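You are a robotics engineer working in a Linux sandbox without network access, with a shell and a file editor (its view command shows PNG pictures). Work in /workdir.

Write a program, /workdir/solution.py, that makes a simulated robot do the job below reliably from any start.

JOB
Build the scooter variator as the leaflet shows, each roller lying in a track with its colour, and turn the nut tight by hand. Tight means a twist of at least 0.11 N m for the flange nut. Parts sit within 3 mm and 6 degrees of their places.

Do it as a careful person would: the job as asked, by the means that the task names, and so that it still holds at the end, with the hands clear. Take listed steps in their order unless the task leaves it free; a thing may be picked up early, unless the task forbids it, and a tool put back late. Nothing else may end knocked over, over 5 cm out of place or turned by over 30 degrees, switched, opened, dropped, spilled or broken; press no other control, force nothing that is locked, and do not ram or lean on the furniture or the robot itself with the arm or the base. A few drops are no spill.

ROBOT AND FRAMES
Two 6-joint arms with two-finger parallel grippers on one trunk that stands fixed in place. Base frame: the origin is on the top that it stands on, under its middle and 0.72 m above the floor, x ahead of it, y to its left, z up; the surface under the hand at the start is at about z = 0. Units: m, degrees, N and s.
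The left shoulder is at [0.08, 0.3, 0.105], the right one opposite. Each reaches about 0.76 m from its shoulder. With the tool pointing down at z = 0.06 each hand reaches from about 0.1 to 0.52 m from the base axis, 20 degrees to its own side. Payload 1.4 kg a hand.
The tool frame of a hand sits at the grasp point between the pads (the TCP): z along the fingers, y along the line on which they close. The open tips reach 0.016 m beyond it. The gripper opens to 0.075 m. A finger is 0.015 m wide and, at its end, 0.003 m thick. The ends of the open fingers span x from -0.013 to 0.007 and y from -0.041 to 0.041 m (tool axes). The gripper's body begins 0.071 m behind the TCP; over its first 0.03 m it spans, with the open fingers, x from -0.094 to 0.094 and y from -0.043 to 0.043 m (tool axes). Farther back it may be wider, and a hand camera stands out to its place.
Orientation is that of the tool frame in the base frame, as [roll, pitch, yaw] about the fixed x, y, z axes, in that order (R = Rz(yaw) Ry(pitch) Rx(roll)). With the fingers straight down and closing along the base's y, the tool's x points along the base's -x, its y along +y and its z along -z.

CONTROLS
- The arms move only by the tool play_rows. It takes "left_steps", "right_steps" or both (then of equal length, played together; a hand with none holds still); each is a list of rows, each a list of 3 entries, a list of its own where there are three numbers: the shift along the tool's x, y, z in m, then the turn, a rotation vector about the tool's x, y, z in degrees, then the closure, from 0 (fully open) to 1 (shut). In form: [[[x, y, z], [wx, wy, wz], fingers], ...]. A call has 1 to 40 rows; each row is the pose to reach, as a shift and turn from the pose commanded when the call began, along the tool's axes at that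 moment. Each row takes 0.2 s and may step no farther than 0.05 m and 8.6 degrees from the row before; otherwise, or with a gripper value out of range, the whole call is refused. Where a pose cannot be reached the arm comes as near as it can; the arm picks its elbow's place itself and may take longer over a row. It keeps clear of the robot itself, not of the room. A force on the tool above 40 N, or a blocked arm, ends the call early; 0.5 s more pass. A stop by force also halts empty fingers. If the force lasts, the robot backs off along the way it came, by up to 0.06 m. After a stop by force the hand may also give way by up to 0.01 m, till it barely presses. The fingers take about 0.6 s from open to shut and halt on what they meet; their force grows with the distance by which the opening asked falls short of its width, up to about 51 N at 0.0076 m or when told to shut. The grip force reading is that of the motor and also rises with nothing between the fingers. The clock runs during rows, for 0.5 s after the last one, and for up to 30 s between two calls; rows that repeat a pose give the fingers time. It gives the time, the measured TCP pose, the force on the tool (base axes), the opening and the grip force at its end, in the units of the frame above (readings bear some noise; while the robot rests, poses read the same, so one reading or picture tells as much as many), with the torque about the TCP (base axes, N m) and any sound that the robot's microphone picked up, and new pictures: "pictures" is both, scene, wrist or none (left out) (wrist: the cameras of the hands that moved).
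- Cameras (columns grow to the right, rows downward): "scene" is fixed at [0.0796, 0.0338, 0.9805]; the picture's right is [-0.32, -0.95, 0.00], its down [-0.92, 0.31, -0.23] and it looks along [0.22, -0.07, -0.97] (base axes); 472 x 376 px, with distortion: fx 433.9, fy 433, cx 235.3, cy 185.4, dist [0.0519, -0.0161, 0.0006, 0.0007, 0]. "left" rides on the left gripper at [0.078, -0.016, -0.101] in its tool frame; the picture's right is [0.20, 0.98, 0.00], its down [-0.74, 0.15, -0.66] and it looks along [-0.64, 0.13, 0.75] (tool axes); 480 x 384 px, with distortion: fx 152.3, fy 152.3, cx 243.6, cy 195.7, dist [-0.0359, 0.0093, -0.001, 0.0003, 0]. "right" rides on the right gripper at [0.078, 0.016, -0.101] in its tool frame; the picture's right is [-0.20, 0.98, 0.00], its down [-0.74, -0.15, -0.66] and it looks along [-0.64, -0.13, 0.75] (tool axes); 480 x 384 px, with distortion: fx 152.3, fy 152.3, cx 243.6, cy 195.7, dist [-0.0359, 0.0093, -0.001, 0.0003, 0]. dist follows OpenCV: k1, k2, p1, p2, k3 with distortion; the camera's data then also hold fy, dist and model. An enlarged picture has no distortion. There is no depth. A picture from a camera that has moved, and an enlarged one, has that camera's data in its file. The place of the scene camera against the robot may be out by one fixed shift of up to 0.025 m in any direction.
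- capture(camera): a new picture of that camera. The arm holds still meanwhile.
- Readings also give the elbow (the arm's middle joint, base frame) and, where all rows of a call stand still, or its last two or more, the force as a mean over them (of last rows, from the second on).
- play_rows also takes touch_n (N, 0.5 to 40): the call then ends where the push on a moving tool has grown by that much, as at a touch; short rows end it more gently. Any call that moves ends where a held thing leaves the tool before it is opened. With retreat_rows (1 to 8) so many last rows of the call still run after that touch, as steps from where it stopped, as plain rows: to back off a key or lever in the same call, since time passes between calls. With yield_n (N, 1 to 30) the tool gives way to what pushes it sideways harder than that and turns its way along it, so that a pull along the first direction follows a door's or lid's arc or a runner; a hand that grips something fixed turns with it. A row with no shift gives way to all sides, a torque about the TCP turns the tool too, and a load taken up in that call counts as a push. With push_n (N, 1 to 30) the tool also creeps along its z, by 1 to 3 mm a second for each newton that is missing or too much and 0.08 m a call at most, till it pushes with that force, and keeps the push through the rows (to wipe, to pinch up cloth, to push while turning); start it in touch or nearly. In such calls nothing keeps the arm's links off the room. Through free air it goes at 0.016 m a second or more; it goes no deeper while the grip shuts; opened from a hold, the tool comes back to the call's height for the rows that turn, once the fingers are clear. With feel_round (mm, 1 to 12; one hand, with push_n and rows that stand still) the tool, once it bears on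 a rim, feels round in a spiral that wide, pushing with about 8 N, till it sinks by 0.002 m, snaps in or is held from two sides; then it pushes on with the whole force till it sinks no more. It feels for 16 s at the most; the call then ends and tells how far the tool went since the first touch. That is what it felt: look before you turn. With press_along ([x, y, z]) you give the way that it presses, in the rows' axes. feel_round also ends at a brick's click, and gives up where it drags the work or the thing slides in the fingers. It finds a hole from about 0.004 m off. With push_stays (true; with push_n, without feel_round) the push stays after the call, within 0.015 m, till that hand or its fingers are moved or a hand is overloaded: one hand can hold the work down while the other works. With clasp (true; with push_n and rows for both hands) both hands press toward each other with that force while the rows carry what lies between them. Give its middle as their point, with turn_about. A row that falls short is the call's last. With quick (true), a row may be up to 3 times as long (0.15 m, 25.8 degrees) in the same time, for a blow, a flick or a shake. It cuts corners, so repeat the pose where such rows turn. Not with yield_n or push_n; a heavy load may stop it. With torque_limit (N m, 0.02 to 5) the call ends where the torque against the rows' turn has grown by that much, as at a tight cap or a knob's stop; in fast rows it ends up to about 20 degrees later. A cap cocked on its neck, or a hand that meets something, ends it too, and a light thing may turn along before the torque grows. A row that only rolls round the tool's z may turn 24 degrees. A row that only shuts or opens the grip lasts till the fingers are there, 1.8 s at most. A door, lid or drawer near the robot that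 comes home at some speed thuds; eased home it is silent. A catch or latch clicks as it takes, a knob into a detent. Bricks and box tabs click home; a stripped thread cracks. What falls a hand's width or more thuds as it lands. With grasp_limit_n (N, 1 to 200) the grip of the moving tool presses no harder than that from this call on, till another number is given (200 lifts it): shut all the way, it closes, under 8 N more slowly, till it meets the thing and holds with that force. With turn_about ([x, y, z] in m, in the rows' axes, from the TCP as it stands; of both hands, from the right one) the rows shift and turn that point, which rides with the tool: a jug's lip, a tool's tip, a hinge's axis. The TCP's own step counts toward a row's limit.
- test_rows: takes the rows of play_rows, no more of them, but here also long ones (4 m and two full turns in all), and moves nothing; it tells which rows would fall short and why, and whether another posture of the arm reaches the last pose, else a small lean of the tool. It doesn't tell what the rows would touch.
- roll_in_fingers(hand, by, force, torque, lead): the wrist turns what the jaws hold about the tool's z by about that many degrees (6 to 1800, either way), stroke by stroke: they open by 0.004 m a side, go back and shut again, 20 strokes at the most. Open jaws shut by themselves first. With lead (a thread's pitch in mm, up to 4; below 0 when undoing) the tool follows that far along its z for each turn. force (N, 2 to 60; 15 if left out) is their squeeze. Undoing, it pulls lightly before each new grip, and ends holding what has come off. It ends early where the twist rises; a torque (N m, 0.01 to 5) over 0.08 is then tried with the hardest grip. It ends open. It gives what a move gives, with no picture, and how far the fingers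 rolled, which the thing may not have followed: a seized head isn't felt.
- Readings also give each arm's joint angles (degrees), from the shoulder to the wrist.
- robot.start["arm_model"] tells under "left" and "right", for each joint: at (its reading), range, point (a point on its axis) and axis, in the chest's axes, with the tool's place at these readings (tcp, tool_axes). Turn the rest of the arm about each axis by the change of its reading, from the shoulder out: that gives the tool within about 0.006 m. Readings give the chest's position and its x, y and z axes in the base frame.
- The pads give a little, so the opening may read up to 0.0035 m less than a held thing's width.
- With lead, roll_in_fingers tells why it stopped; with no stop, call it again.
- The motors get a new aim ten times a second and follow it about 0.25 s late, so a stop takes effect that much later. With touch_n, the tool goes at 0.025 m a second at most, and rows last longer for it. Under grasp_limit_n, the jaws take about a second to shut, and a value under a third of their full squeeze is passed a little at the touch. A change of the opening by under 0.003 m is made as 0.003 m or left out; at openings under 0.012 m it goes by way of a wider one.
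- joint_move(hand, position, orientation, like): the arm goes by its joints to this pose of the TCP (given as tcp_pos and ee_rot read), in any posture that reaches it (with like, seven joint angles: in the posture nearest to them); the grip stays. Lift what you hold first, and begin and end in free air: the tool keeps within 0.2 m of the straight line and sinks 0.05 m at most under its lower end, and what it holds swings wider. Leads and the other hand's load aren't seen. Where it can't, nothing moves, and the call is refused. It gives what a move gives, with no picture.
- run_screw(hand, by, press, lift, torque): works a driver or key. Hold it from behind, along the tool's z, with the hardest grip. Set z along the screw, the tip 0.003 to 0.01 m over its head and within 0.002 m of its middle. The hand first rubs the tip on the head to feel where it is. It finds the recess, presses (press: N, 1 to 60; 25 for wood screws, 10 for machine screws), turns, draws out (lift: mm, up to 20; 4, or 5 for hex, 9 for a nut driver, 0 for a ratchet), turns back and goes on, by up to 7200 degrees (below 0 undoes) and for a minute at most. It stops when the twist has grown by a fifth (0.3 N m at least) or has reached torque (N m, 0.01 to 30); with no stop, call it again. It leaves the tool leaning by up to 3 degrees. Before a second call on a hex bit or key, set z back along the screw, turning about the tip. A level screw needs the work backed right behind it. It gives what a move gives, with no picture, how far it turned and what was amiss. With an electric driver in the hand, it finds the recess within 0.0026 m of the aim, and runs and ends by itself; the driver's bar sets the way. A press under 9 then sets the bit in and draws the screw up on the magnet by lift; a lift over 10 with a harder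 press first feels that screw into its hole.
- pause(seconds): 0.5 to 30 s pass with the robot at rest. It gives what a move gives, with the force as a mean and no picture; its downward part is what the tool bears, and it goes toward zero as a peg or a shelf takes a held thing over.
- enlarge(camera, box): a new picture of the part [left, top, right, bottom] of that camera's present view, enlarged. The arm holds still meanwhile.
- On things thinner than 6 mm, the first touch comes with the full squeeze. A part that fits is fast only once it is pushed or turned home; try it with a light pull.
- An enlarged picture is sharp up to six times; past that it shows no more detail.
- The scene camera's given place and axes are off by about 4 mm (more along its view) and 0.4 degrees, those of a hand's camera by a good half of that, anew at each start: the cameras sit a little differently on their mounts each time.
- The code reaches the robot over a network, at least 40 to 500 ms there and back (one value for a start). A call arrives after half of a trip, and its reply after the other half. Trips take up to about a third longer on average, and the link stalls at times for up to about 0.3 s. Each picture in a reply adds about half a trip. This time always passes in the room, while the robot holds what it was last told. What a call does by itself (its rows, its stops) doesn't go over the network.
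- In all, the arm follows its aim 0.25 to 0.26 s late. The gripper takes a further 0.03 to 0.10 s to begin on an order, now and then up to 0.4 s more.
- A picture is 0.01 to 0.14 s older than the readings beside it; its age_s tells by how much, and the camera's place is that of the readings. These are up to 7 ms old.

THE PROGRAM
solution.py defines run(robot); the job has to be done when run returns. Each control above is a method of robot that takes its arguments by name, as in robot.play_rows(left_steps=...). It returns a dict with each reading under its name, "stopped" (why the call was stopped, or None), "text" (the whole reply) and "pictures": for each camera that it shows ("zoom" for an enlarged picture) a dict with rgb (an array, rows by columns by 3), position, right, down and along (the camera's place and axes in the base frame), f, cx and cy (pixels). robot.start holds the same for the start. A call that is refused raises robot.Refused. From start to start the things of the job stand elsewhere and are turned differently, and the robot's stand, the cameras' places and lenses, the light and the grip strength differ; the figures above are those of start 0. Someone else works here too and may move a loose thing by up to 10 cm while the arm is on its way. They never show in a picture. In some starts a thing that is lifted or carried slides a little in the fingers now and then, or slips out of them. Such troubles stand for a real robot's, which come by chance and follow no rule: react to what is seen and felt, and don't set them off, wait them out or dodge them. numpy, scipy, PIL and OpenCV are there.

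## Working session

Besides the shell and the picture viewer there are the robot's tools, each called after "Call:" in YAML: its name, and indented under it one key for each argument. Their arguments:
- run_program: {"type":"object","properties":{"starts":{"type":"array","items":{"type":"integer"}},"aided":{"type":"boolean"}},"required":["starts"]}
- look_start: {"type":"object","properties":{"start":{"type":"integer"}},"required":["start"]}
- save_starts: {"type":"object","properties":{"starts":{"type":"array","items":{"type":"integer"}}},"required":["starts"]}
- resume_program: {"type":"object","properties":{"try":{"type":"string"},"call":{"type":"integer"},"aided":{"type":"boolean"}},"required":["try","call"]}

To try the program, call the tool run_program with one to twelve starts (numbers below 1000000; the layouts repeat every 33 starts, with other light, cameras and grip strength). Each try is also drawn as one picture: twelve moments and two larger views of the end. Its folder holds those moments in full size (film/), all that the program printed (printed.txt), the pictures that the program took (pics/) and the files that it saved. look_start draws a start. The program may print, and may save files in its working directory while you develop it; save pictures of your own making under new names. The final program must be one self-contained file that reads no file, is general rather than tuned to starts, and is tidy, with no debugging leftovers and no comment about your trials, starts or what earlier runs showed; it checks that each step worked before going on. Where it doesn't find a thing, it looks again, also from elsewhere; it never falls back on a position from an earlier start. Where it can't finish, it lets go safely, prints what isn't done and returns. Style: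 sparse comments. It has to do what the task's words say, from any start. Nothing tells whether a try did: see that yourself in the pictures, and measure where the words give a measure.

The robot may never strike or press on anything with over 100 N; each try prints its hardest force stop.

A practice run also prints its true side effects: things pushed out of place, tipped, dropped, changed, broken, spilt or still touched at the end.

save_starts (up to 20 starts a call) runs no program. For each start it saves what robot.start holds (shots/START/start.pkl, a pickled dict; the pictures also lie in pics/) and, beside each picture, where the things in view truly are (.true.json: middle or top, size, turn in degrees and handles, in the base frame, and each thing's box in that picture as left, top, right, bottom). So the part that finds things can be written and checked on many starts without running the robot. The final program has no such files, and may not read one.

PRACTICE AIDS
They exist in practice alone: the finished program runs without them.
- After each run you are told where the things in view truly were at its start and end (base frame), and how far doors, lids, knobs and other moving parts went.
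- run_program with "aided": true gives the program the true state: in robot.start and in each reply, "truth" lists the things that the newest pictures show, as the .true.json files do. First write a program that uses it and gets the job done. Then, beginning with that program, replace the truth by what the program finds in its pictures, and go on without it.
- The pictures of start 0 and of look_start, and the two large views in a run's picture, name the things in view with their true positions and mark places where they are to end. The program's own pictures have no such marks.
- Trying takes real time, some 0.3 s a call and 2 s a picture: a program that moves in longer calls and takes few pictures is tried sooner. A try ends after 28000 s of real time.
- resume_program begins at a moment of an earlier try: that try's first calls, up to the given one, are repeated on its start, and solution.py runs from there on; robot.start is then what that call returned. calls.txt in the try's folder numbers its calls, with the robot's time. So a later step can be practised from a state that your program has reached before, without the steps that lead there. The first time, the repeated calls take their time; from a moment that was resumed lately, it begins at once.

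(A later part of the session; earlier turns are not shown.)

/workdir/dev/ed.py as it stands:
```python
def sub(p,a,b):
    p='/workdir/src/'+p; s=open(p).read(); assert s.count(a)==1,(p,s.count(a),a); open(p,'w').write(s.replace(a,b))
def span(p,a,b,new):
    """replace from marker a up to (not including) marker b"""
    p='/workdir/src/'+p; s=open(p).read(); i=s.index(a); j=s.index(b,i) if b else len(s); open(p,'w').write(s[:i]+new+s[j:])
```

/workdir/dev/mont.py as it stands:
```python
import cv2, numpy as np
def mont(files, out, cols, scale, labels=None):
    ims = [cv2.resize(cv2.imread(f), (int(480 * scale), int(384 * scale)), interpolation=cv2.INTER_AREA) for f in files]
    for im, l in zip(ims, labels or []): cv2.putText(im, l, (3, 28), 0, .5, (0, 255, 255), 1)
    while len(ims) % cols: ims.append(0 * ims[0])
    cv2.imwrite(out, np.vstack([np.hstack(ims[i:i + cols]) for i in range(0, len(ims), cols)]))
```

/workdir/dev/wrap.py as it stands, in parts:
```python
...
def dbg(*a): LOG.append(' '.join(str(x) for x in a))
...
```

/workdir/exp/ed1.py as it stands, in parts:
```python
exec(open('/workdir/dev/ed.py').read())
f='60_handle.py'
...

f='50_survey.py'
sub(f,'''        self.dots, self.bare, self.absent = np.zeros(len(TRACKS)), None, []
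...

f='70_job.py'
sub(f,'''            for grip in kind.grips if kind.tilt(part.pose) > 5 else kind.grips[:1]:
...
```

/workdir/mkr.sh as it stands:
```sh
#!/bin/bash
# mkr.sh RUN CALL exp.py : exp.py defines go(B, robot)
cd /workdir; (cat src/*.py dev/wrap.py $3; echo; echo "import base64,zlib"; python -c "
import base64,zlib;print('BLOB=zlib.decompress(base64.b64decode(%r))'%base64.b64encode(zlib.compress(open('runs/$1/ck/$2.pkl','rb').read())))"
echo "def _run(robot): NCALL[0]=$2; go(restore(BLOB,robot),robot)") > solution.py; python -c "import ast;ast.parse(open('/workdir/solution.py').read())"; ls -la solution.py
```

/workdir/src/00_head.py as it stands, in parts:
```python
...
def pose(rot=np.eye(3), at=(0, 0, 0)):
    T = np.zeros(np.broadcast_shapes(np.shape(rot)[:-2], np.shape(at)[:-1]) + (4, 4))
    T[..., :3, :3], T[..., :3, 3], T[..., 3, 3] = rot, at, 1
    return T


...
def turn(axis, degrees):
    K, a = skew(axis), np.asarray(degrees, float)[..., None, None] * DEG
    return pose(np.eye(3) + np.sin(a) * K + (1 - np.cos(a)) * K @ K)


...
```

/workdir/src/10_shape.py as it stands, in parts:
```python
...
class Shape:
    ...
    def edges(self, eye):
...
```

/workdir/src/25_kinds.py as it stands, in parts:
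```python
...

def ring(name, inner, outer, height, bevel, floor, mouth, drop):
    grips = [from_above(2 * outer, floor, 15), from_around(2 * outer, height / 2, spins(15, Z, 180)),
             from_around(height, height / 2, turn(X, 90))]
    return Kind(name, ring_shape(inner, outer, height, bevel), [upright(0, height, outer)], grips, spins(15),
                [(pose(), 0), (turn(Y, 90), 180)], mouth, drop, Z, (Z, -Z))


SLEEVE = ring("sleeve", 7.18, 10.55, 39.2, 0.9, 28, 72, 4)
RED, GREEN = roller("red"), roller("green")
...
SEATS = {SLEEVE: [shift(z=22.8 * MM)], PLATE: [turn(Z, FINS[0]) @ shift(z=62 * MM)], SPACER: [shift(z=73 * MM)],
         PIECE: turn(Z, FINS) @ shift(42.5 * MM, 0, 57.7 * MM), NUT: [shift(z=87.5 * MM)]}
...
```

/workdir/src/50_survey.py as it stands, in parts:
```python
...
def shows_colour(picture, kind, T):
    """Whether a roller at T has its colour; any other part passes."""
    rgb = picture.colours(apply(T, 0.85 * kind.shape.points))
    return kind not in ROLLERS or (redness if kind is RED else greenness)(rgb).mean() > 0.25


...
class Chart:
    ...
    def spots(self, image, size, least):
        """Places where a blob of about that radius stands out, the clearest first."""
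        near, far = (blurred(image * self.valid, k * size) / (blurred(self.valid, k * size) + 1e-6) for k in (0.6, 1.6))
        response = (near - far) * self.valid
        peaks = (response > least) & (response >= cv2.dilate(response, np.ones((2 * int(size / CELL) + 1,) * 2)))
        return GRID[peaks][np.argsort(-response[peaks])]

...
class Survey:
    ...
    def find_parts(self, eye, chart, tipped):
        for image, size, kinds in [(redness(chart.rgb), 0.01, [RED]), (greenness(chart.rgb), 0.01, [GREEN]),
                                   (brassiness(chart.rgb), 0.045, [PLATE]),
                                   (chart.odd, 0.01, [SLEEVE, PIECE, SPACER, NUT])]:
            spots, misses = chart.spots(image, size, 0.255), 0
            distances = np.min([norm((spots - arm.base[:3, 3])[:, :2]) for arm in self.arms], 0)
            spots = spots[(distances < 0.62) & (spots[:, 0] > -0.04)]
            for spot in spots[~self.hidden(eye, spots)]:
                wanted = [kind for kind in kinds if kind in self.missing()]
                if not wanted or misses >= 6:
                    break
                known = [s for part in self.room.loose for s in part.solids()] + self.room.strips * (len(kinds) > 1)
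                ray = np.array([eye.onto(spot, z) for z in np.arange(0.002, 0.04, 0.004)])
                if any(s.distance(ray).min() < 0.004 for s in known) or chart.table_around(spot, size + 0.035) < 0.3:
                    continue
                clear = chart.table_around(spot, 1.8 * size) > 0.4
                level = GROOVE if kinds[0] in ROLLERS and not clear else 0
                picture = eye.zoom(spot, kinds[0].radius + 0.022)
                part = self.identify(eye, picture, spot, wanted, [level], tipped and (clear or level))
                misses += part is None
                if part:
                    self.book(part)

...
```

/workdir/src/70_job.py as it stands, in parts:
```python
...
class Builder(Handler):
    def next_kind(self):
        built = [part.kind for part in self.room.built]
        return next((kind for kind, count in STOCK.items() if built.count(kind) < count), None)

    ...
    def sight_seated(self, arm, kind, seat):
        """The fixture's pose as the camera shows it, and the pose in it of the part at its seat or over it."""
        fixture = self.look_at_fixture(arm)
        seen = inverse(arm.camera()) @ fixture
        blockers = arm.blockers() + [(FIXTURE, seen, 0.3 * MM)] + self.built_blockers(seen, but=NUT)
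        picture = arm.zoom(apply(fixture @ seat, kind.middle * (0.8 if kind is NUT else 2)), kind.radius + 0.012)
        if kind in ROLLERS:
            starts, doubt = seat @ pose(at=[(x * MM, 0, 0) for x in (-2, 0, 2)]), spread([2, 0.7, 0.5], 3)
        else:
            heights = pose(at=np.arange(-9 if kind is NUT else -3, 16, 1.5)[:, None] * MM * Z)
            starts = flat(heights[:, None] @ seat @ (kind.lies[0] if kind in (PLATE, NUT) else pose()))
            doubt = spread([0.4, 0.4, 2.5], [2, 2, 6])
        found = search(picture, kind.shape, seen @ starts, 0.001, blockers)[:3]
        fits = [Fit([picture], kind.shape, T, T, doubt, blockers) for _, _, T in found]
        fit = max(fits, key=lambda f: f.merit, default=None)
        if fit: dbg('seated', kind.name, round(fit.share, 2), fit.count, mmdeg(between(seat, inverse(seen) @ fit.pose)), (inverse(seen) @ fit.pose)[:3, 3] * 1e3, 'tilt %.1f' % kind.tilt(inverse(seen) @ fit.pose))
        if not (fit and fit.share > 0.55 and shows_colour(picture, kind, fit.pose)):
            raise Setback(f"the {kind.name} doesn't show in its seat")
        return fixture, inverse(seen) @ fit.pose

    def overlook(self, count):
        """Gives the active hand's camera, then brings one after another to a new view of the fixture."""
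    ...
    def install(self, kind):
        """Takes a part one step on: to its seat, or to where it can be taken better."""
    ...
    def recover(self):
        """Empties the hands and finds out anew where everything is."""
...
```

```bash
cd /workdir; grep -E "CASTS|SETBACK|ident .* sleeve|^rummage|^plan sleeve|^pick sleeve|CALL" runs/064_start596/log.txt | cut -c1-150 | head -64
```

```text
CASTS {'scene': array([0.68, 0.96, 1.36]), 'left': array([0.91, 1.17, 0.91]), 'right': array([1.08, 0.84, 1.08])}
ident right sleeve 0.59 contrast 0.56 tilt 0.0 [ 125.76 -155.69   19.6 ]
ident right sleeve 0.67 contrast 0.69 tilt 0.0 [ 126.61 -157.03   19.6 ]
plan sleeve 1.6 right lean 0.0 tilt 0.0
pick sleeve right short 0.2 [-0.31  0.05 -0.24 -0.01 -0.31  0.19]
CALL 161 play_rows stopped in row 12 (right hand): the held thing left the tool; the commanded pose is now the measured one | clock: 298.2 left_tcp_po
SETBACK the sleeve slipped call 162 tip [ 287.16 -268.7   144.02] fixture [ 301.59 -299.89]
rummage 0.39 374 [ 268.52 -308.03   63.69] 81.22071260844626
ident right sleeve 0.57 contrast 0.96 tilt 90.0 [ 260.36 -202.53   10.54]
ident right sleeve 0.54 contrast 0.96 tilt 90.0 [ 259.56 -202.06   10.54]
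ident right sleeve 0.54 contrast 0.60 tilt 90.0 [670.04 214.73  10.54]
ident right sleeve 0.58 contrast 0.65 tilt 90.0 [691.24 197.49  10.54]
ident left sleeve 0.51 contrast 0.73 tilt 90.0 [ 246.17 -224.85   10.54]
ident left sleeve 0.56 contrast 0.73 tilt 90.0 [ 254.91 -192.04   10.54]
ident left sleeve 0.58 contrast 0.60 tilt 90.0 [663.62 219.86  10.54]
ident left sleeve 0.53 contrast 0.71 tilt 90.0 [ 261.92 -206.36   10.54]
ident right sleeve 0.68 contrast 0.96 tilt 90.0 [ 259.75 -202.48   10.54]
plan sleeve 6.2 left lean 50.0 tilt 90.0 RELAY [ 0.2  -0.08] 0.0 40.0
SETBACK the sleeve is not where it was call 248 tip [ 247.54 -181.48   26.26] fixture [ 301.52 -299.91]
rummage 0.35 321 [ 268.45 -308.08   63.48] 80.1505569974826
ident right sleeve 0.54 contrast 0.96 tilt 90.0 [ 259.82 -202.72   10.54]
ident right sleeve 0.56 contrast 0.96 tilt 90.0 [ 258.8  -202.73   10.54]
ident right sleeve 0.57 contrast 0.60 tilt 90.0 [668.01 214.39  10.54]
ident right sleeve 0.56 contrast 0.60 tilt 90.0 [686.56 193.85  10.54]
ident right sleeve 0.53 contrast 0.98 tilt 90.0 [ 262.29 -203.62   10.54]
ident left sleeve 0.57 contrast 0.46 tilt 90.0 [  81.35 -220.45   10.54]
ident left sleeve 0.55 contrast 0.73 tilt 90.0 [ 254.59 -190.88   10.54]
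ident left sleeve 0.56 contrast 0.67 tilt 90.0 [ 231.91 -211.54   10.54]
ident left sleeve 0.61 contrast 0.77 tilt 90.0 [636.64 204.31  10.54]
ident left sleeve 0.54 contrast 0.69 tilt 90.0 [ 657.53 -137.02   10.54]
ident right sleeve 0.71 contrast 0.94 tilt 90.0 [ 259.72 -202.06   10.54]
ident right sleeve 0.80 contrast 0.44 tilt 90.0 [ 502.4  -135.92   10.54]
ident right sleeve 0.59 contrast 0.67 tilt 90.0 [685.42 195.81  10.54]
ident left sleeve 0.55 contrast 0.69 tilt 90.0 [ 252.5  -182.86   10.54]
ident left sleeve 0.53 contrast 0.40 tilt 90.0 [ 402.76 -331.65   10.54]
ident left sleeve 0.55 contrast 0.52 tilt 90.0 [669.32 190.66  10.54]
ident left sleeve 0.56 contrast 0.54 tilt 90.0 [ 230.75 -248.27   10.54]
SETBACK no sleeve is to be seen call 360 tip [223.88 378.11 187.46] fixture [ 301.35 -299.99]
rummage 0.41 396 [ 268.39 -307.87   63.6 ] 80.29135410284695
ident right sleeve 0.59 contrast 0.96 tilt 90.0 [ 260.06 -203.17   10.54]
ident right sleeve 0.55 contrast 0.60 tilt 90.0 [686.51 194.66  10.54]
ident right sleeve 0.57 contrast 0.67 tilt 90.0 [675.47 221.18  10.54]
ident left sleeve 0.65 contrast 0.54 tilt 90.0 [  81.24 -196.33   10.54]
ident left sleeve 0.53 contrast 0.67 tilt 90.0 [ 246.77 -224.51   10.54]
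ident left sleeve 0.52 contrast 0.60 tilt 90.0 [661.87 195.27  10.54]
ident left sleeve 0.58 contrast 0.71 tilt 90.0 [ 255.03 -190.47   10.54]
ident left sleeve 0.52 contrast 0.71 tilt 90.0 [ 656.54 -138.91   10.54]
ident left sleeve 0.54 contrast 0.69 tilt 90.0 [ 349.39 -228.2    10.54]
ident right sleeve 0.70 contrast 0.94 tilt 90.0 [ 259.32 -201.95   10.54]
plan sleeve 8.4 left lean 52.0 tilt 90.0 RELAY [ 0.2  -0.08] 0.0 40.0
plan sleeve 1.6 right lean 0.0 tilt 0.0
SETBACK the sleeve is not where it was call 451 tip [ 239.59 -190.18   64.2 ] fixture [ 301.42 -299.85]
rummage 0.35 300 [ 268.37 -294.57   62.68] 86.63398978439692
ident right sleeve 0.56 contrast 0.96 tilt 90.0 [ 259.95 -203.1    10.54]
ident right sleeve 0.54 contrast 0.96 tilt 90.0 [ 259.15 -202.4    10.54]
ident right sleeve 0.55 contrast 0.62 tilt 90.0 [687.4  194.15  10.54]
ident right sleeve 0.51 contrast 0.98 tilt 90.0 [ 262.24 -203.51   10.54]
ident right sleeve 0.53 contrast 0.62 tilt 90.0 [674.73 220.8   10.54]
ident left sleeve 0.64 contrast 0.54 tilt 90.0 [  81.34 -197.27   10.54]
ident left sleeve 0.60 contrast 0.71 tilt 90.0 [ 255.57 -191.78   10.54]
ident left sleeve 0.51 contrast 0.73 tilt 90.0 [ 247.62 -226.29   10.54]
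ident right sleeve 0.66 contrast 0.92 tilt 90.0 [ 259.48 -202.52   10.54]
ident right sleeve 0.70 contrast 0.38 tilt 90.0 [ 518.68 -134.09   10.54]
ident left sleeve 0.55 contrast 0.71 tilt 90.0 [ 251.89 -183.79   10.54]
```

```bash
cd /workdir && grep -nE "SETBACK|^table sleeve|^plan sleeve|^pick sleeve|^plan slide|^rummage 0.[5-9]" runs/064_start596/log.txt | cut -c1-130 | tail -n +4 | head -40; cat dev/fitbefore.py | head -20
```

```text
155:pick sleeve right short 0.2 [-0.31  0.05 -0.24 -0.01 -0.31  0.19]
166:SETBACK the sleeve slipped call 162 tip [ 287.16 -268.7   144.02] fixture [ 301.59 -299.89]
286:plan sleeve 6.2 left lean 50.0 tilt 90.0 RELAY [ 0.2  -0.08] 0.0 40.0
295:table sleeve 0.50/11
305:table sleeve
306:SETBACK the sleeve is not where it was call 248 tip [ 247.54 -181.48   26.26] fixture [ 301.52 -299.91]
486:SETBACK no sleeve is to be seen call 360 tip [223.88 378.11 187.46] fixture [ 301.35 -299.99]
605:plan sleeve 8.4 left lean 52.0 tilt 90.0 RELAY [ 0.2  -0.08] 0.0 40.0
614:table sleeve 0.46/3
624:table sleeve 0.63/27
627:plan sleeve 1.6 right lean 0.0 tilt 0.0
636:table sleeve
637:SETBACK the sleeve is not where it was call 451 tip [ 239.59 -190.18   64.2 ] fixture [ 301.42 -299.85]
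807:SETBACK no sleeve is to be seen call 561 tip [225.67 378.9  184.94] fixture [ 301.36 -299.82]
921:plan sleeve 8.4 left lean 52.0 tilt 90.0 RELAY [ 0.2  -0.11] 0.0 40.0
930:table sleeve 0.52/15
940:table sleeve 0.55/13
943:SETBACK the sleeve is out of reach call 646 tip [ 251.8  -186.58   26.37] fixture [ 301.43 -299.72]
1059:plan sleeve 9.4 right lean 42.0 tilt 90.0 RELAY [ 0.2  -0.17] 10.0 40.0
1068:table sleeve 0.60/28 0.60/23 0.62/22
1078:table sleeve 0.42/-4 0.59/14 0.81/42
1081:plan sleeve 9.1 right lean 31.0 tilt 78.0 RELAY [ 0.17 -0.08] 10.0 40.0
1090:table sleeve
1091:SETBACK the sleeve is not where it was call 732 tip [ 261.29 -218.06   45.31] fixture [ 301.44 -299.67]
1261:SETBACK no sleeve is to be seen call 843 tip [223.4  380.58 185.02] fixture [ 301.5  -299.57]
1441:SETBACK no sleeve is to be seen call 956 tip [223.66 381.08 185.93] fixture [ 301.53 -299.5 ]
1551:plan sleeve 9.6 right lean 42.0 tilt 90.0 RELAY [ 0.2  -0.17] 10.0 40.0
1560:table sleeve 0.58/23 0.58/19 0.63/22
1570:table sleeve 0.55/15 0.55/13 0.77/43
1573:plan sleeve 10.3 left lean 51.0 tilt 79.0 RELAY [ 0.2  -0.08] 10.0 40.0
1582:table sleeve 0.45/0
1592:table sleeve 0.44/-3 0.68/38 0.68/31
1595:plan sleeve 1.7 right lean 0.0 tilt 0.0
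1604:table sleeve
1605:SETBACK the sleeve is not where it was call 1051 tip [ 250.51 -192.01   64.84] fixture [ 301.59 -299.43]
1623:plan sleeve 2.8 right lean 7.0 tilt 7.0
1632:table sleeve
1633:SETBACK the sleeve is not where it was call 1063 tip [ 295.78 -292.6    94.44] fixture [ 301.58 -299.44]
1758:plan sleeve 9.4 right lean 42.0 tilt 90.0 RELAY [ 0.2  -0.17] 10.0 40.0
1767:table sleeve 0.60/29 0.60/24 0.62/23
import sys,re
sys.path.insert(0,'/workdir/dev')
from mont import mont
# fitbefore.py out cols scale run:pattern[:max] ...   best fit of the group just before each matching line
files=[]
for spec in sys.argv[4:]:
    run,pat,*n=spec.split(':'); got=[]; group=[]
    for l in open(f'/workdir/runs/{run}/log.txt'):
        m=re.match(r'fit (\d+) (.*) share ([\d.]+)',l)
        if m:
            if group and group[-1][2]!=m[2]: group=[]
            group.append((float(m[3]),int(m[1]),m[2])); group=group[-3:]
        elif re.search(pat,l) and group: got.append(f'/workdir/runs/{run}/fits/{max(group)[1]:03d}.jpg')
    files+=got[:int(n[0])] if n else got
mont(files,sys.argv[1],int(sys.argv[2]),float(sys.argv[3]),labels=['']*len(files))
```

```bash
cd /workdir && python dev/fitbefore.py view/z.png 4 0.7 "064_start596:SETBACK the sleeve is not where:8"
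```

```text
(no output)
```

View /workdir/view/z.png

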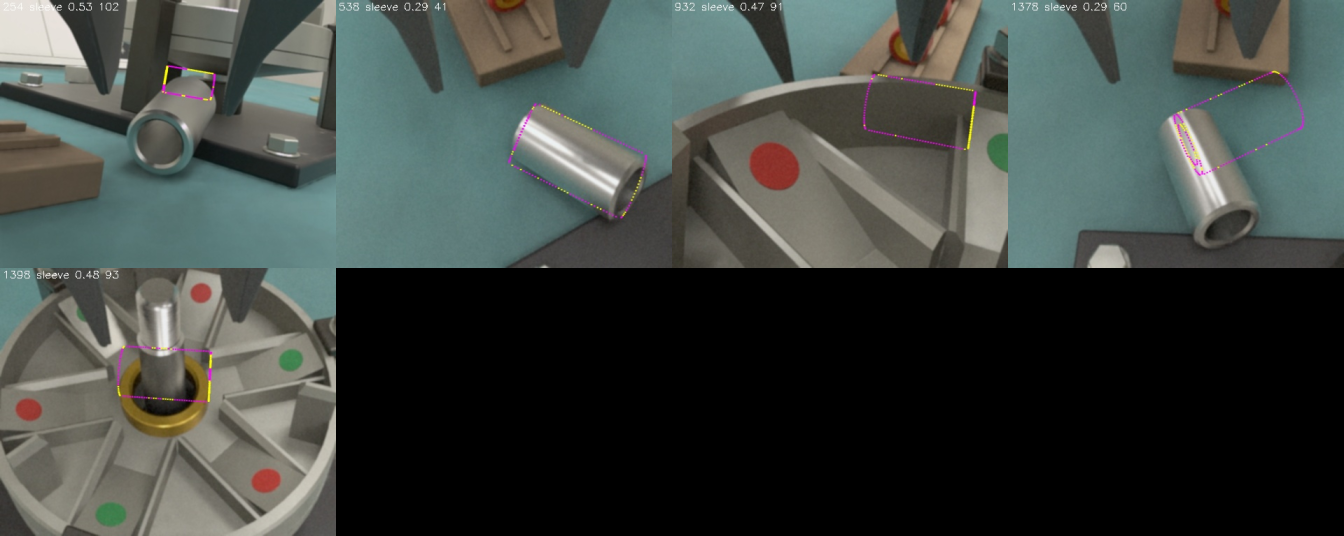

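```bash
cd /workdir && echo false:; grep -E "^seated sleeve" runs/064_start596/log.txt | awk '{print $3"/"$4}' | sort -r | head -8 | tr '\n' ' '; echo; grep -E "^seated sleeve (0\.5[5-9]|0\.[6-9])" runs/064_start596/log.txt | cut -c1-120; echo true:; for r in runs/05[78]_start5* runs/063* runs/064_start{629,572,573}; do grep -hE "^seated sleeve" $r/log.txt | tail -1 | awk '{printf "%s/%s ", $3, $4}'; done; echo; grep -v "^fit " runs/064_start596/log.txt | grep -B7 -A12 "slide piece is out of reach" | cut -c1-130; grep -E "ident .* slide piece" runs/064_start596/log.txt | head -12 | cut -c1-100
```

```text
false:
0.8/69 0.62/71 0.55/46 0.53/52 0.52/51 0.51/50 0.49/37 0.46/40 
seated sleeve 0.55 46 [ 0.72 -0.76  0.17 -0.06 -7.59  0.03] [ 0.72 -0.76 22.97] tilt 7.6
seated sleeve 0.62 71 [-1.18  2.22  7.4  -5.74 -4.17 -0.  ] [-1.18  2.22 30.2 ] tilt 7.1
seated sleeve 0.8 69 [ 0.61 -0.01 -0.47 -0.12 -0.31  0.  ] [ 0.61 -0.01 22.33] tilt 0.3
true:
0.77/59 0.88/72 0.87/76 0.79/65 0.88/73 0.82/65 0.64/54 0.84/66 0.87/73 0.79/65 0.89/73 0.89/77 0.78/64 0.94/77 0.82/65 0.86/72 0.87/72 0.89/72 0.9/76 0.72/61 0.88/72 0.88/76 0.72/67 0.88/72 0.79/64 0.9/76 
table slide piece 0.57/15 0.62/15
   moved [ -28.92  -18.75   17.   -140.67  112.3     0.  ] contrast 0.65 tilt 180.0 [696.99 219.     8.5 ]
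CHECK calls 1698 built 10 cpu 471
plan slide piece 28.3 left lean 50.0 tilt 180.0 RELAY [0.56 0.11] 90.0 40.0
table slide piece 0.56/11
   moved [-14.32  23.2   12.38  18.79  99.68   0.58] contrast 0.81 tilt 79.0 [711.41 201.64   6.31]
CHECK calls 1701 built 10 cpu 474
SETBACK the slide piece is out of reach call 1701 tip [687.28 234.43  43.43] fixture [ 301.5 -299.5]
seated slide piece 0.38 30 [ 0.94  0.32 -5.71  8.23 -0.21  1.3 ] [21.44 37.78 51.99] tilt 8.2
seated slide piece 0.26 38 [-0.16  0.02  2.06  3.69 -0.57  3.61] [21.15 36.68 59.76] tilt 3.7
seated slide piece 0.39 34 [ 0.32  0.83 -6.08  5.19 -1.62  0.39] [20.69 37.5  51.62] tilt 5.4
rummage 0.79 445 [ 389.37 -284.87    7.99] 4.165895457276853
CHECK calls 1726 built 10 cpu 529
plan slide piece 2.0 right lean 4.0 tilt 4.0
table slide piece 0.83/64 0.81/52
   moved [-0.94  0.4   0.04  0.01 -0.05  0.67] contrast 0.96 tilt 4.0 [ 389.63 -283.88    7.99]
table slide piece 0.87/73 0.86/60
   moved [ 1.73  0.15 -0.01 -0.    0.   -0.05] contrast 0.96 tilt 4.0 [ 390.05 -285.56    7.99]
pick slide piece right short -0.3 [ 0.06 -0.45  0.37 -0.31 -0.02  0.05]
load slide piece 0.92 102 raw [ 0.14 -0.08  0.55  0.64  0.08  0.39] w 17.2
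ident right slide piece 0.79 contrast 1.00 tilt 0.0 [ 401.4  -175.96    8.5 ]
ident right slide piece 0.83 contrast 1.00 tilt 0.0 [  84.68 -640.89    8.5 ]
ident left slide piece 0.53 contrast 0.69 tilt 0.0 [ 325.48 -570.8     8.5 ]
ident left slide piece 0.51 contrast 0.79 tilt 0.0 [ 266.91 -588.37    8.5 ]
ident right slide piece 0.83 contrast 0.77 tilt 0.0 [663.6  227.55   8.5 ]
```

```bash
cd /workdir && python - <<'EOF'
exec(open('dev/ed.py').read())
sub('50_survey.py', 'spots = spots[(distances < 0.62) & (spots[:, 0] > -0.04)]', 'spots = spots[(distances < 0.62) & (spots[:, 0] > -0.04) & (spots[:, 0] < 0.56)]')
sub('25_kinds.py', 'def ring(name, inner, outer, height, bevel, floor, mouth, drop):', 'def ring(name, inner, outer, height, bevel, floor, mouth, drop, propped=()):')
sub('25_kinds.py', '[(pose(), 0), (turn(Y, 90), 180)], mouth, drop, Z, (Z, -Z))', '[(pose(), 0), (turn(Y, 90), 180), *propped], mouth, drop, Z, (Z, -Z))')
sub('25_kinds.py', '0.9, 28, 72, 4)', '0.9, 28, 72, 4, [(turn(Y, 79), 360)])')
EOF
grep -E "CHECK" runs/064_start596/log.txt | awk '{printf "%s:%s ", $3, $5}'; cat > /tmp/x.py <<'EOF'
def go(B, robot):
    B.room.built.pop()
    for eye in B.overlook(5):
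        try: B.sight_seated(eye, SLEEVE, SEATS[SLEEVE][0])
        except Setback as e: dbg('no', e)
    print([l[14:22] for l in open('log.txt') if l.startswith('seated')])
EOF
echo; grep -E "CHECK" runs/064_start573/log.txt | head -3 | awk '{printf "%s:%s ", $3, $5}'; grep -E "CHECK" runs/064_start629/log.txt | head -3 | awk '{printf "%s:%s ", $3, $5}'
```

```text
144:0 160:0 241:0 360:0 439:0 446:0 561:0 639:0 646:0 724:0 729:0 843:0 956:0 1034:0 1039:0 1046:0 1060:0 1141:0 1146:0 1166:0 1180:0 1198:0 1241:1 1260:1 1295:2 1312:2 1339:3 1357:3 1381:4 1400:4 1428:5 1445:5 1485:6 1503:6 1526:7 1542:7 1580:8 1598:8 1639:9 1656:9 1693:10 1698:10 1701:10 1726:10 1743:10 1773:11 1789:11 1821:12 1837:12 1860:13 
74:0 97:0 130:1 84:0 100:0 135:1 
```

```bash
cd /workdir && cat > /tmp/x.py <<'EOF'
def go(B, robot):
    for eye in [B.scene, *B.arms]: eye.gains = eye.gains * 0 + 1
    B.room.built.pop()
    for eye in B.overlook(5):
        try: B.sight_seated(eye, SLEEVE, SEATS[SLEEVE][0])
        except Setback as e: dbg('no', e)
    print([l[14:22] for l in open('log.txt') if l.startswith('seated')])
EOF
./mkr.sh 064_start573 130 /tmp/x.py
```

```text
-rw-r--r-- 1 agent agent 145290 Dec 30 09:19 solution.py
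```

Call:
resume_program:
  try: "064_start573"
  call: 130

```text
start 573: the program ran to its end; ended at 286 s after 25 calls; force stops 0; side effects: none; picture: runs/065_start573/film.png
truly, at the start (base frame, m): long steel sleeve middle [0.41, 0.052, 0.019], turned 113.0 degrees; red roller middle [0.198, 0.151, 0.019], turned 157.0 degrees; red roller middle [0.176, 0.1, 0.019], turned 157.0 degrees; red roller middle [0.155, 0.05, 0.019], turned 157.0 degrees; green roller middle [0.415, 0.3, 0.019], turned -176.0 degrees; green roller middle [0.418, 0.245, 0.019], turned -176.0 degrees; green roller middle [0.422, 0.191, 0.019], turned -176.0 degrees; notched ramp plate middle [0.408, -0.154, 0.006], turned -75.0 degrees; white slide piece middle [0.258, -0.115, 0.009], turned -112.0 degrees; white slide piece middle [0.207, -0.196, 0.009], turned 104.0 degrees; white slide piece middle [0.298, -0.371, 0.009], turned -10.0 degrees; flange nut middle [0.17, -0.025, 0.006], turned -140.0 degrees; grooved roller strip middle [0.418, 0.245, 0.006], turned -86.0 degrees; leaflet middle [0.596, 0.057, 0.133], turned -88.0 degrees; grooved roller strip middle [0.176, 0.1, 0.006], turned -113.0 degrees; belt spray can middle [0.675, 0.5, 0.095], turned -65.0 degrees
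truly, at the end (base frame, m): long steel sleeve middle [0.295, 0.0, 0.043], turned 84.0 degrees; red roller middle [0.176, 0.1, 0.019], turned 157.0 degrees; red roller middle [0.155, 0.05, 0.019], turned 157.0 degrees; green roller middle [0.415, 0.3, 0.019], turned -176.0 degrees; green roller middle [0.418, 0.245, 0.019], turned -176.0 degrees; green roller middle [0.422, 0.191, 0.019], turned -176.0 degrees; notched ramp plate middle [0.408, -0.154, 0.006], turned -75.0 degrees; white slide piece middle [0.207, -0.196, 0.009], turned 104.0 degrees; white slide piece middle [0.298, -0.371, 0.009], turned -10.0 degrees; short black spacer middle [0.145, -0.384, 0.004], turned -109.0 degrees; flange nut middle [0.17, -0.025, 0.006], turned -140.0 degrees; grooved roller strip middle [0.176, 0.1, 0.006], turned -113.0 degrees; grooved roller strip middle [0.418, 0.245, 0.006], turned -86.0 degrees; leaflet middle [0.596, 0.057, 0.133], turned -88.0 degrees
['0.91 75 ', '0.73 67 ', '0.75 72 ', '0.85 67 ', '0.81 71 ', '0.9 71 [']
```

```bash
cd /workdir && ./mkr.sh 064_start629 135 /tmp/x.py
```

```text
-rw-r--r-- 1 agent agent 145642 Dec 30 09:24 solution.py
```

Call:
resume_program:
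  try: "064_start629"
  call: 135

```text
start 629: the program ran to its end; ended at 175 s after 17 calls; force stops 0; side effects: none; picture: runs/066_start629/film.png
truly, at the start (base frame, m): long steel sleeve middle [0.122, -0.155, 0.019], turned -100.0 degrees; red roller middle [0.278, -0.021, 0.019], turned 174.0 degrees; red roller middle [0.272, -0.076, 0.019], turned 174.0 degrees; red roller middle [0.267, -0.131, 0.019], turned 174.0 degrees; green roller middle [0.369, -0.012, 0.019], turned 173.0 degrees; green roller middle [0.362, -0.066, 0.019], turned 173.0 degrees; green roller middle [0.356, -0.121, 0.019], turned 173.0 degrees; notched ramp plate middle [0.306, -0.637, 0.006], turned -71.0 degrees; white slide piece middle [0.4, -0.177, 0.009], turned -101.0 degrees; white slide piece middle [0.076, -0.64, 0.009], turned -12.0 degrees; white slide piece middle [0.383, -0.286, 0.009], turned -81.0 degrees; short black spacer middle [0.369, -0.448, 0.004], turned 153.0 degrees; flange nut middle [0.184, -0.424, 0.006], turned 21.0 degrees; leaflet middle [0.601, -0.361, 0.133], turned -86.0 degrees; grooved roller strip middle [0.362, -0.066, 0.006], turned -97.0 degrees; grooved roller strip middle [0.272, -0.076, 0.006], turned -96.0 degrees
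truly, at the end (base frame, m): long steel sleeve middle [0.295, -0.3, 0.043], turned -70.0 degrees; red roller middle [0.278, -0.021, 0.019], turned 174.0 degrees; red roller middle [0.272, -0.076, 0.019], turned 174.0 degrees; red roller middle [0.267, -0.131, 0.019], turned 174.0 degrees; green roller middle [0.369, -0.012, 0.019], turned 173.0 degrees; green roller middle [0.362, -0.066, 0.019], turned 173.0 degrees; green roller middle [0.356, -0.121, 0.019], turned 173.0 degrees; notched ramp plate middle [0.306, -0.637, 0.006], turned -71.0 degrees; white slide piece middle [0.4, -0.177, 0.009], turned -101.0 degrees; white slide piece middle [0.076, -0.64, 0.009], turned -12.0 degrees; white slide piece middle [0.383, -0.286, 0.009], turned -81.0 degrees; short black spacer middle [0.369, -0.448, 0.004], turned 153.0 degrees; grooved roller strip middle [0.272, -0.076, 0.006], turned -96.0 degrees; grooved roller strip middle [0.362, -0.066, 0.006], turned -97.0 degrees; leaflet middle [0.601, -0.361, 0.133], turned -86.0 degrees
['0.89 73 ', '0.83 68 ', '0.78 67 ', '0.82 66 ', '0.86 74 ', '0.8 66 [']
```

```bash
cd /workdir && python - <<'EOF'
exec(open('dev/ed.py').read())
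sub('70_job.py', '''        if not (fit and fit.share > 0.55 and shows_colour(picture, kind, fit.pose)):
''', '''        # The bare shaft has some of the sleeve's edges.
        if not (fit and fit.share > (0.68 if kind is SLEEVE else 0.55) and shows_colour(picture, kind, fit.pose)):
''')
EOF
cat > /tmp/x.py <<'EOF'
def go(B, robot):
    for eye in [B.scene, *B.arms]: eye.gains = eye.gains * 0 + 1; eye.tints = eye.tints * 0
    B.room.loose = [p for p in B.room.loose if p.kind is not SLEEVE]; B.charts = []
    unsure = True
    for _ in range(14):
        try:
            if unsure: B.recover()
            unsure = False
            if B.next_kind() is not SLEEVE: break
            B.install(SLEEVE)
        except Setback as e:
            print('Setback', e); dbg('SETBACK', e); unsure = True
    print('built', len(B.room.built))
EOF
./mkr.sh 064_start596 241 /tmp/x.py
```

```text
-rw-r--r-- 1 agent agent 145943 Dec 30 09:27 solution.py
```

Call:
resume_program:
  try: "064_start596"
  call: 241

```text
start 596: the program ran to its end; ended at 668 s after 127 calls; force stops 0; side effects: none; picture: runs/067_start596/film.png
truly, at the start (base frame, m): long steel sleeve middle [0.122, -0.155, 0.019], turned -100.0 degrees; red roller middle [0.278, -0.021, 0.019], turned 174.0 degrees; red roller middle [0.272, -0.076, 0.019], turned 174.0 degrees; red roller middle [0.267, -0.131, 0.019], turned 174.0 degrees; green roller middle [0.369, -0.012, 0.019], turned 173.0 degrees; green roller middle [0.362, -0.066, 0.019], turned 173.0 degrees; green roller middle [0.356, -0.121, 0.019], turned 173.0 degrees; notched ramp plate middle [0.306, -0.637, 0.006], turned -71.0 degrees; white slide piece middle [0.4, -0.177, 0.009], turned -101.0 degrees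; white slide piece middle [0.076, -0.64, 0.009], turned -12.0 degrees; white slide piece middle [0.383, -0.286, 0.009], turned -81.0 degrees; short black spacer middle [0.369, -0.448, 0.004], turned 153.0 degrees; leaflet middle [0.601, -0.361, 0.133], turned -86.0 degrees; grooved roller strip middle [0.362, -0.066, 0.006], turned -97.0 degrees; grooved roller strip middle [0.272, -0.076, 0.006], turned -96.0 degrees; belt spray can middle [0.675, 0.2, 0.095], turned -65.0 degrees
truly, at the end (base frame, m): long steel sleeve middle [0.295, -0.3, 0.043], turned -120.0 degrees; red roller middle [0.278, -0.021, 0.019], turned 174.0 degrees; red roller middle [0.272, -0.076, 0.019], turned 174.0 degrees; red roller middle [0.267, -0.131, 0.019], turned 174.0 degrees; green roller middle [0.369, -0.012, 0.019], turned 173.0 degrees; green roller middle [0.362, -0.066, 0.019], turned 173.0 degrees; green roller middle [0.356, -0.121, 0.019], turned 173.0 degrees; notched ramp plate middle [0.306, -0.637, 0.006], turned -71.0 degrees; white slide piece middle [0.4, -0.177, 0.009], turned -101.0 degrees; white slide piece middle [0.076, -0.64, 0.009], turned -12.0 degrees; white slide piece middle [0.383, -0.286, 0.009], turned -81.0 degrees; short black spacer middle [0.369, -0.448, 0.004], turned 153.0 degrees; grooved roller strip middle [0.272, -0.076, 0.006], turned -96.0 degrees; grooved roller strip middle [0.362, -0.066, 0.006], turned -97.0 degrees; leaflet middle [0.601, -0.361, 0.133], turned -86.0 degrees
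built 1
```

```bash
cd /workdir && python dev/clean.py && cp solution.py old/solution_clean_068.py && rm -rf old/src_068 && cp -r src old/src_068 && diff old/solution_clean_061.py solution.py | grep '^>' | cut -c1-125; grep -c "dbg\|checkpoint\|BLOB" solution.py
```

```text
unused globals set()
unused attributes set()
2014 lines
>     def __init__(self, data, gains=1.0):
>         self.rgb = cv2.GaussianBlur(rgb * np.float32(gains), (0, 0), 0.8)
>     def balance(self):
>         """Gains that turn the brightest fifth of the picture, paper and walls, to a warm white."""
>         level = self.rgb.mean(-1)
>         gains = [1.03, 1, 0.92] / np.median(self.rgb[level >= np.percentile(level, 80)], 0)
>         return gains / gains.mean()
> 
> def ring(name, inner, outer, height, bevel, floor, mouth, drop, propped=()):
>                 [(pose(), 0), (turn(Y, 90), 180), *propped], mouth, drop, Z, (Z, -Z))
> SLEEVE = ring("sleeve", 7.18, 10.55, 39.2, 0.9, 28, 72, 4, [(turn(Y, 79), 360)])
>         self.gains, self.tints = self.lens.balance(), np.zeros((60, 60))
>         return Picture(self.robot.capture(camera=self.name)["pictures"][self.name], self.gains)
>         return Picture(self.robot.enlarge(camera=self.name, box=box)["pictures"]["zoom"], self.gains)
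>     """A picture laid flat on the table, with how unlike the table each cell is.
> 
>     It adds to the tally of the tints that its camera has seen; the commonest is the table's."""
>     def __init__(self, picture, camera, tally):
>         tally += cv2.blur(np.histogram2d(*coloured.T, tally.shape, [(-1.5, 1.5)] * 2)[0], (3, 3))
>         usual = (np.array(np.unravel_index(tally.argmax(), tally.shape)) + 0.5) * 3 / tally.shape - 1.5
>         chart = Chart(eye.capture(), eye.camera(), eye.tints)
>             spots = spots[(distances < 0.62) & (spots[:, 0] > -0.04) & (spots[:, 0] < 0.56)]
>         for picture, arm, q in self.wide:
>             self.charts.append(Chart(picture, arm.linkage().tool(q) @ arm.linkage().mount, arm.tints))
>         chart = Chart(eye.capture(), eye.camera(), eye.tints)
>         # The bare shaft has some of the sleeve's edges.
>         if not (fit and fit.share > (0.68 if kind is SLEEVE else 0.55) and shows_colour(picture, kind, fit.pose)):
>         fit = max(fits, key=lambda fit: fit.merit, default=None)
>         if fit and fit.share > 0.47:
0
```

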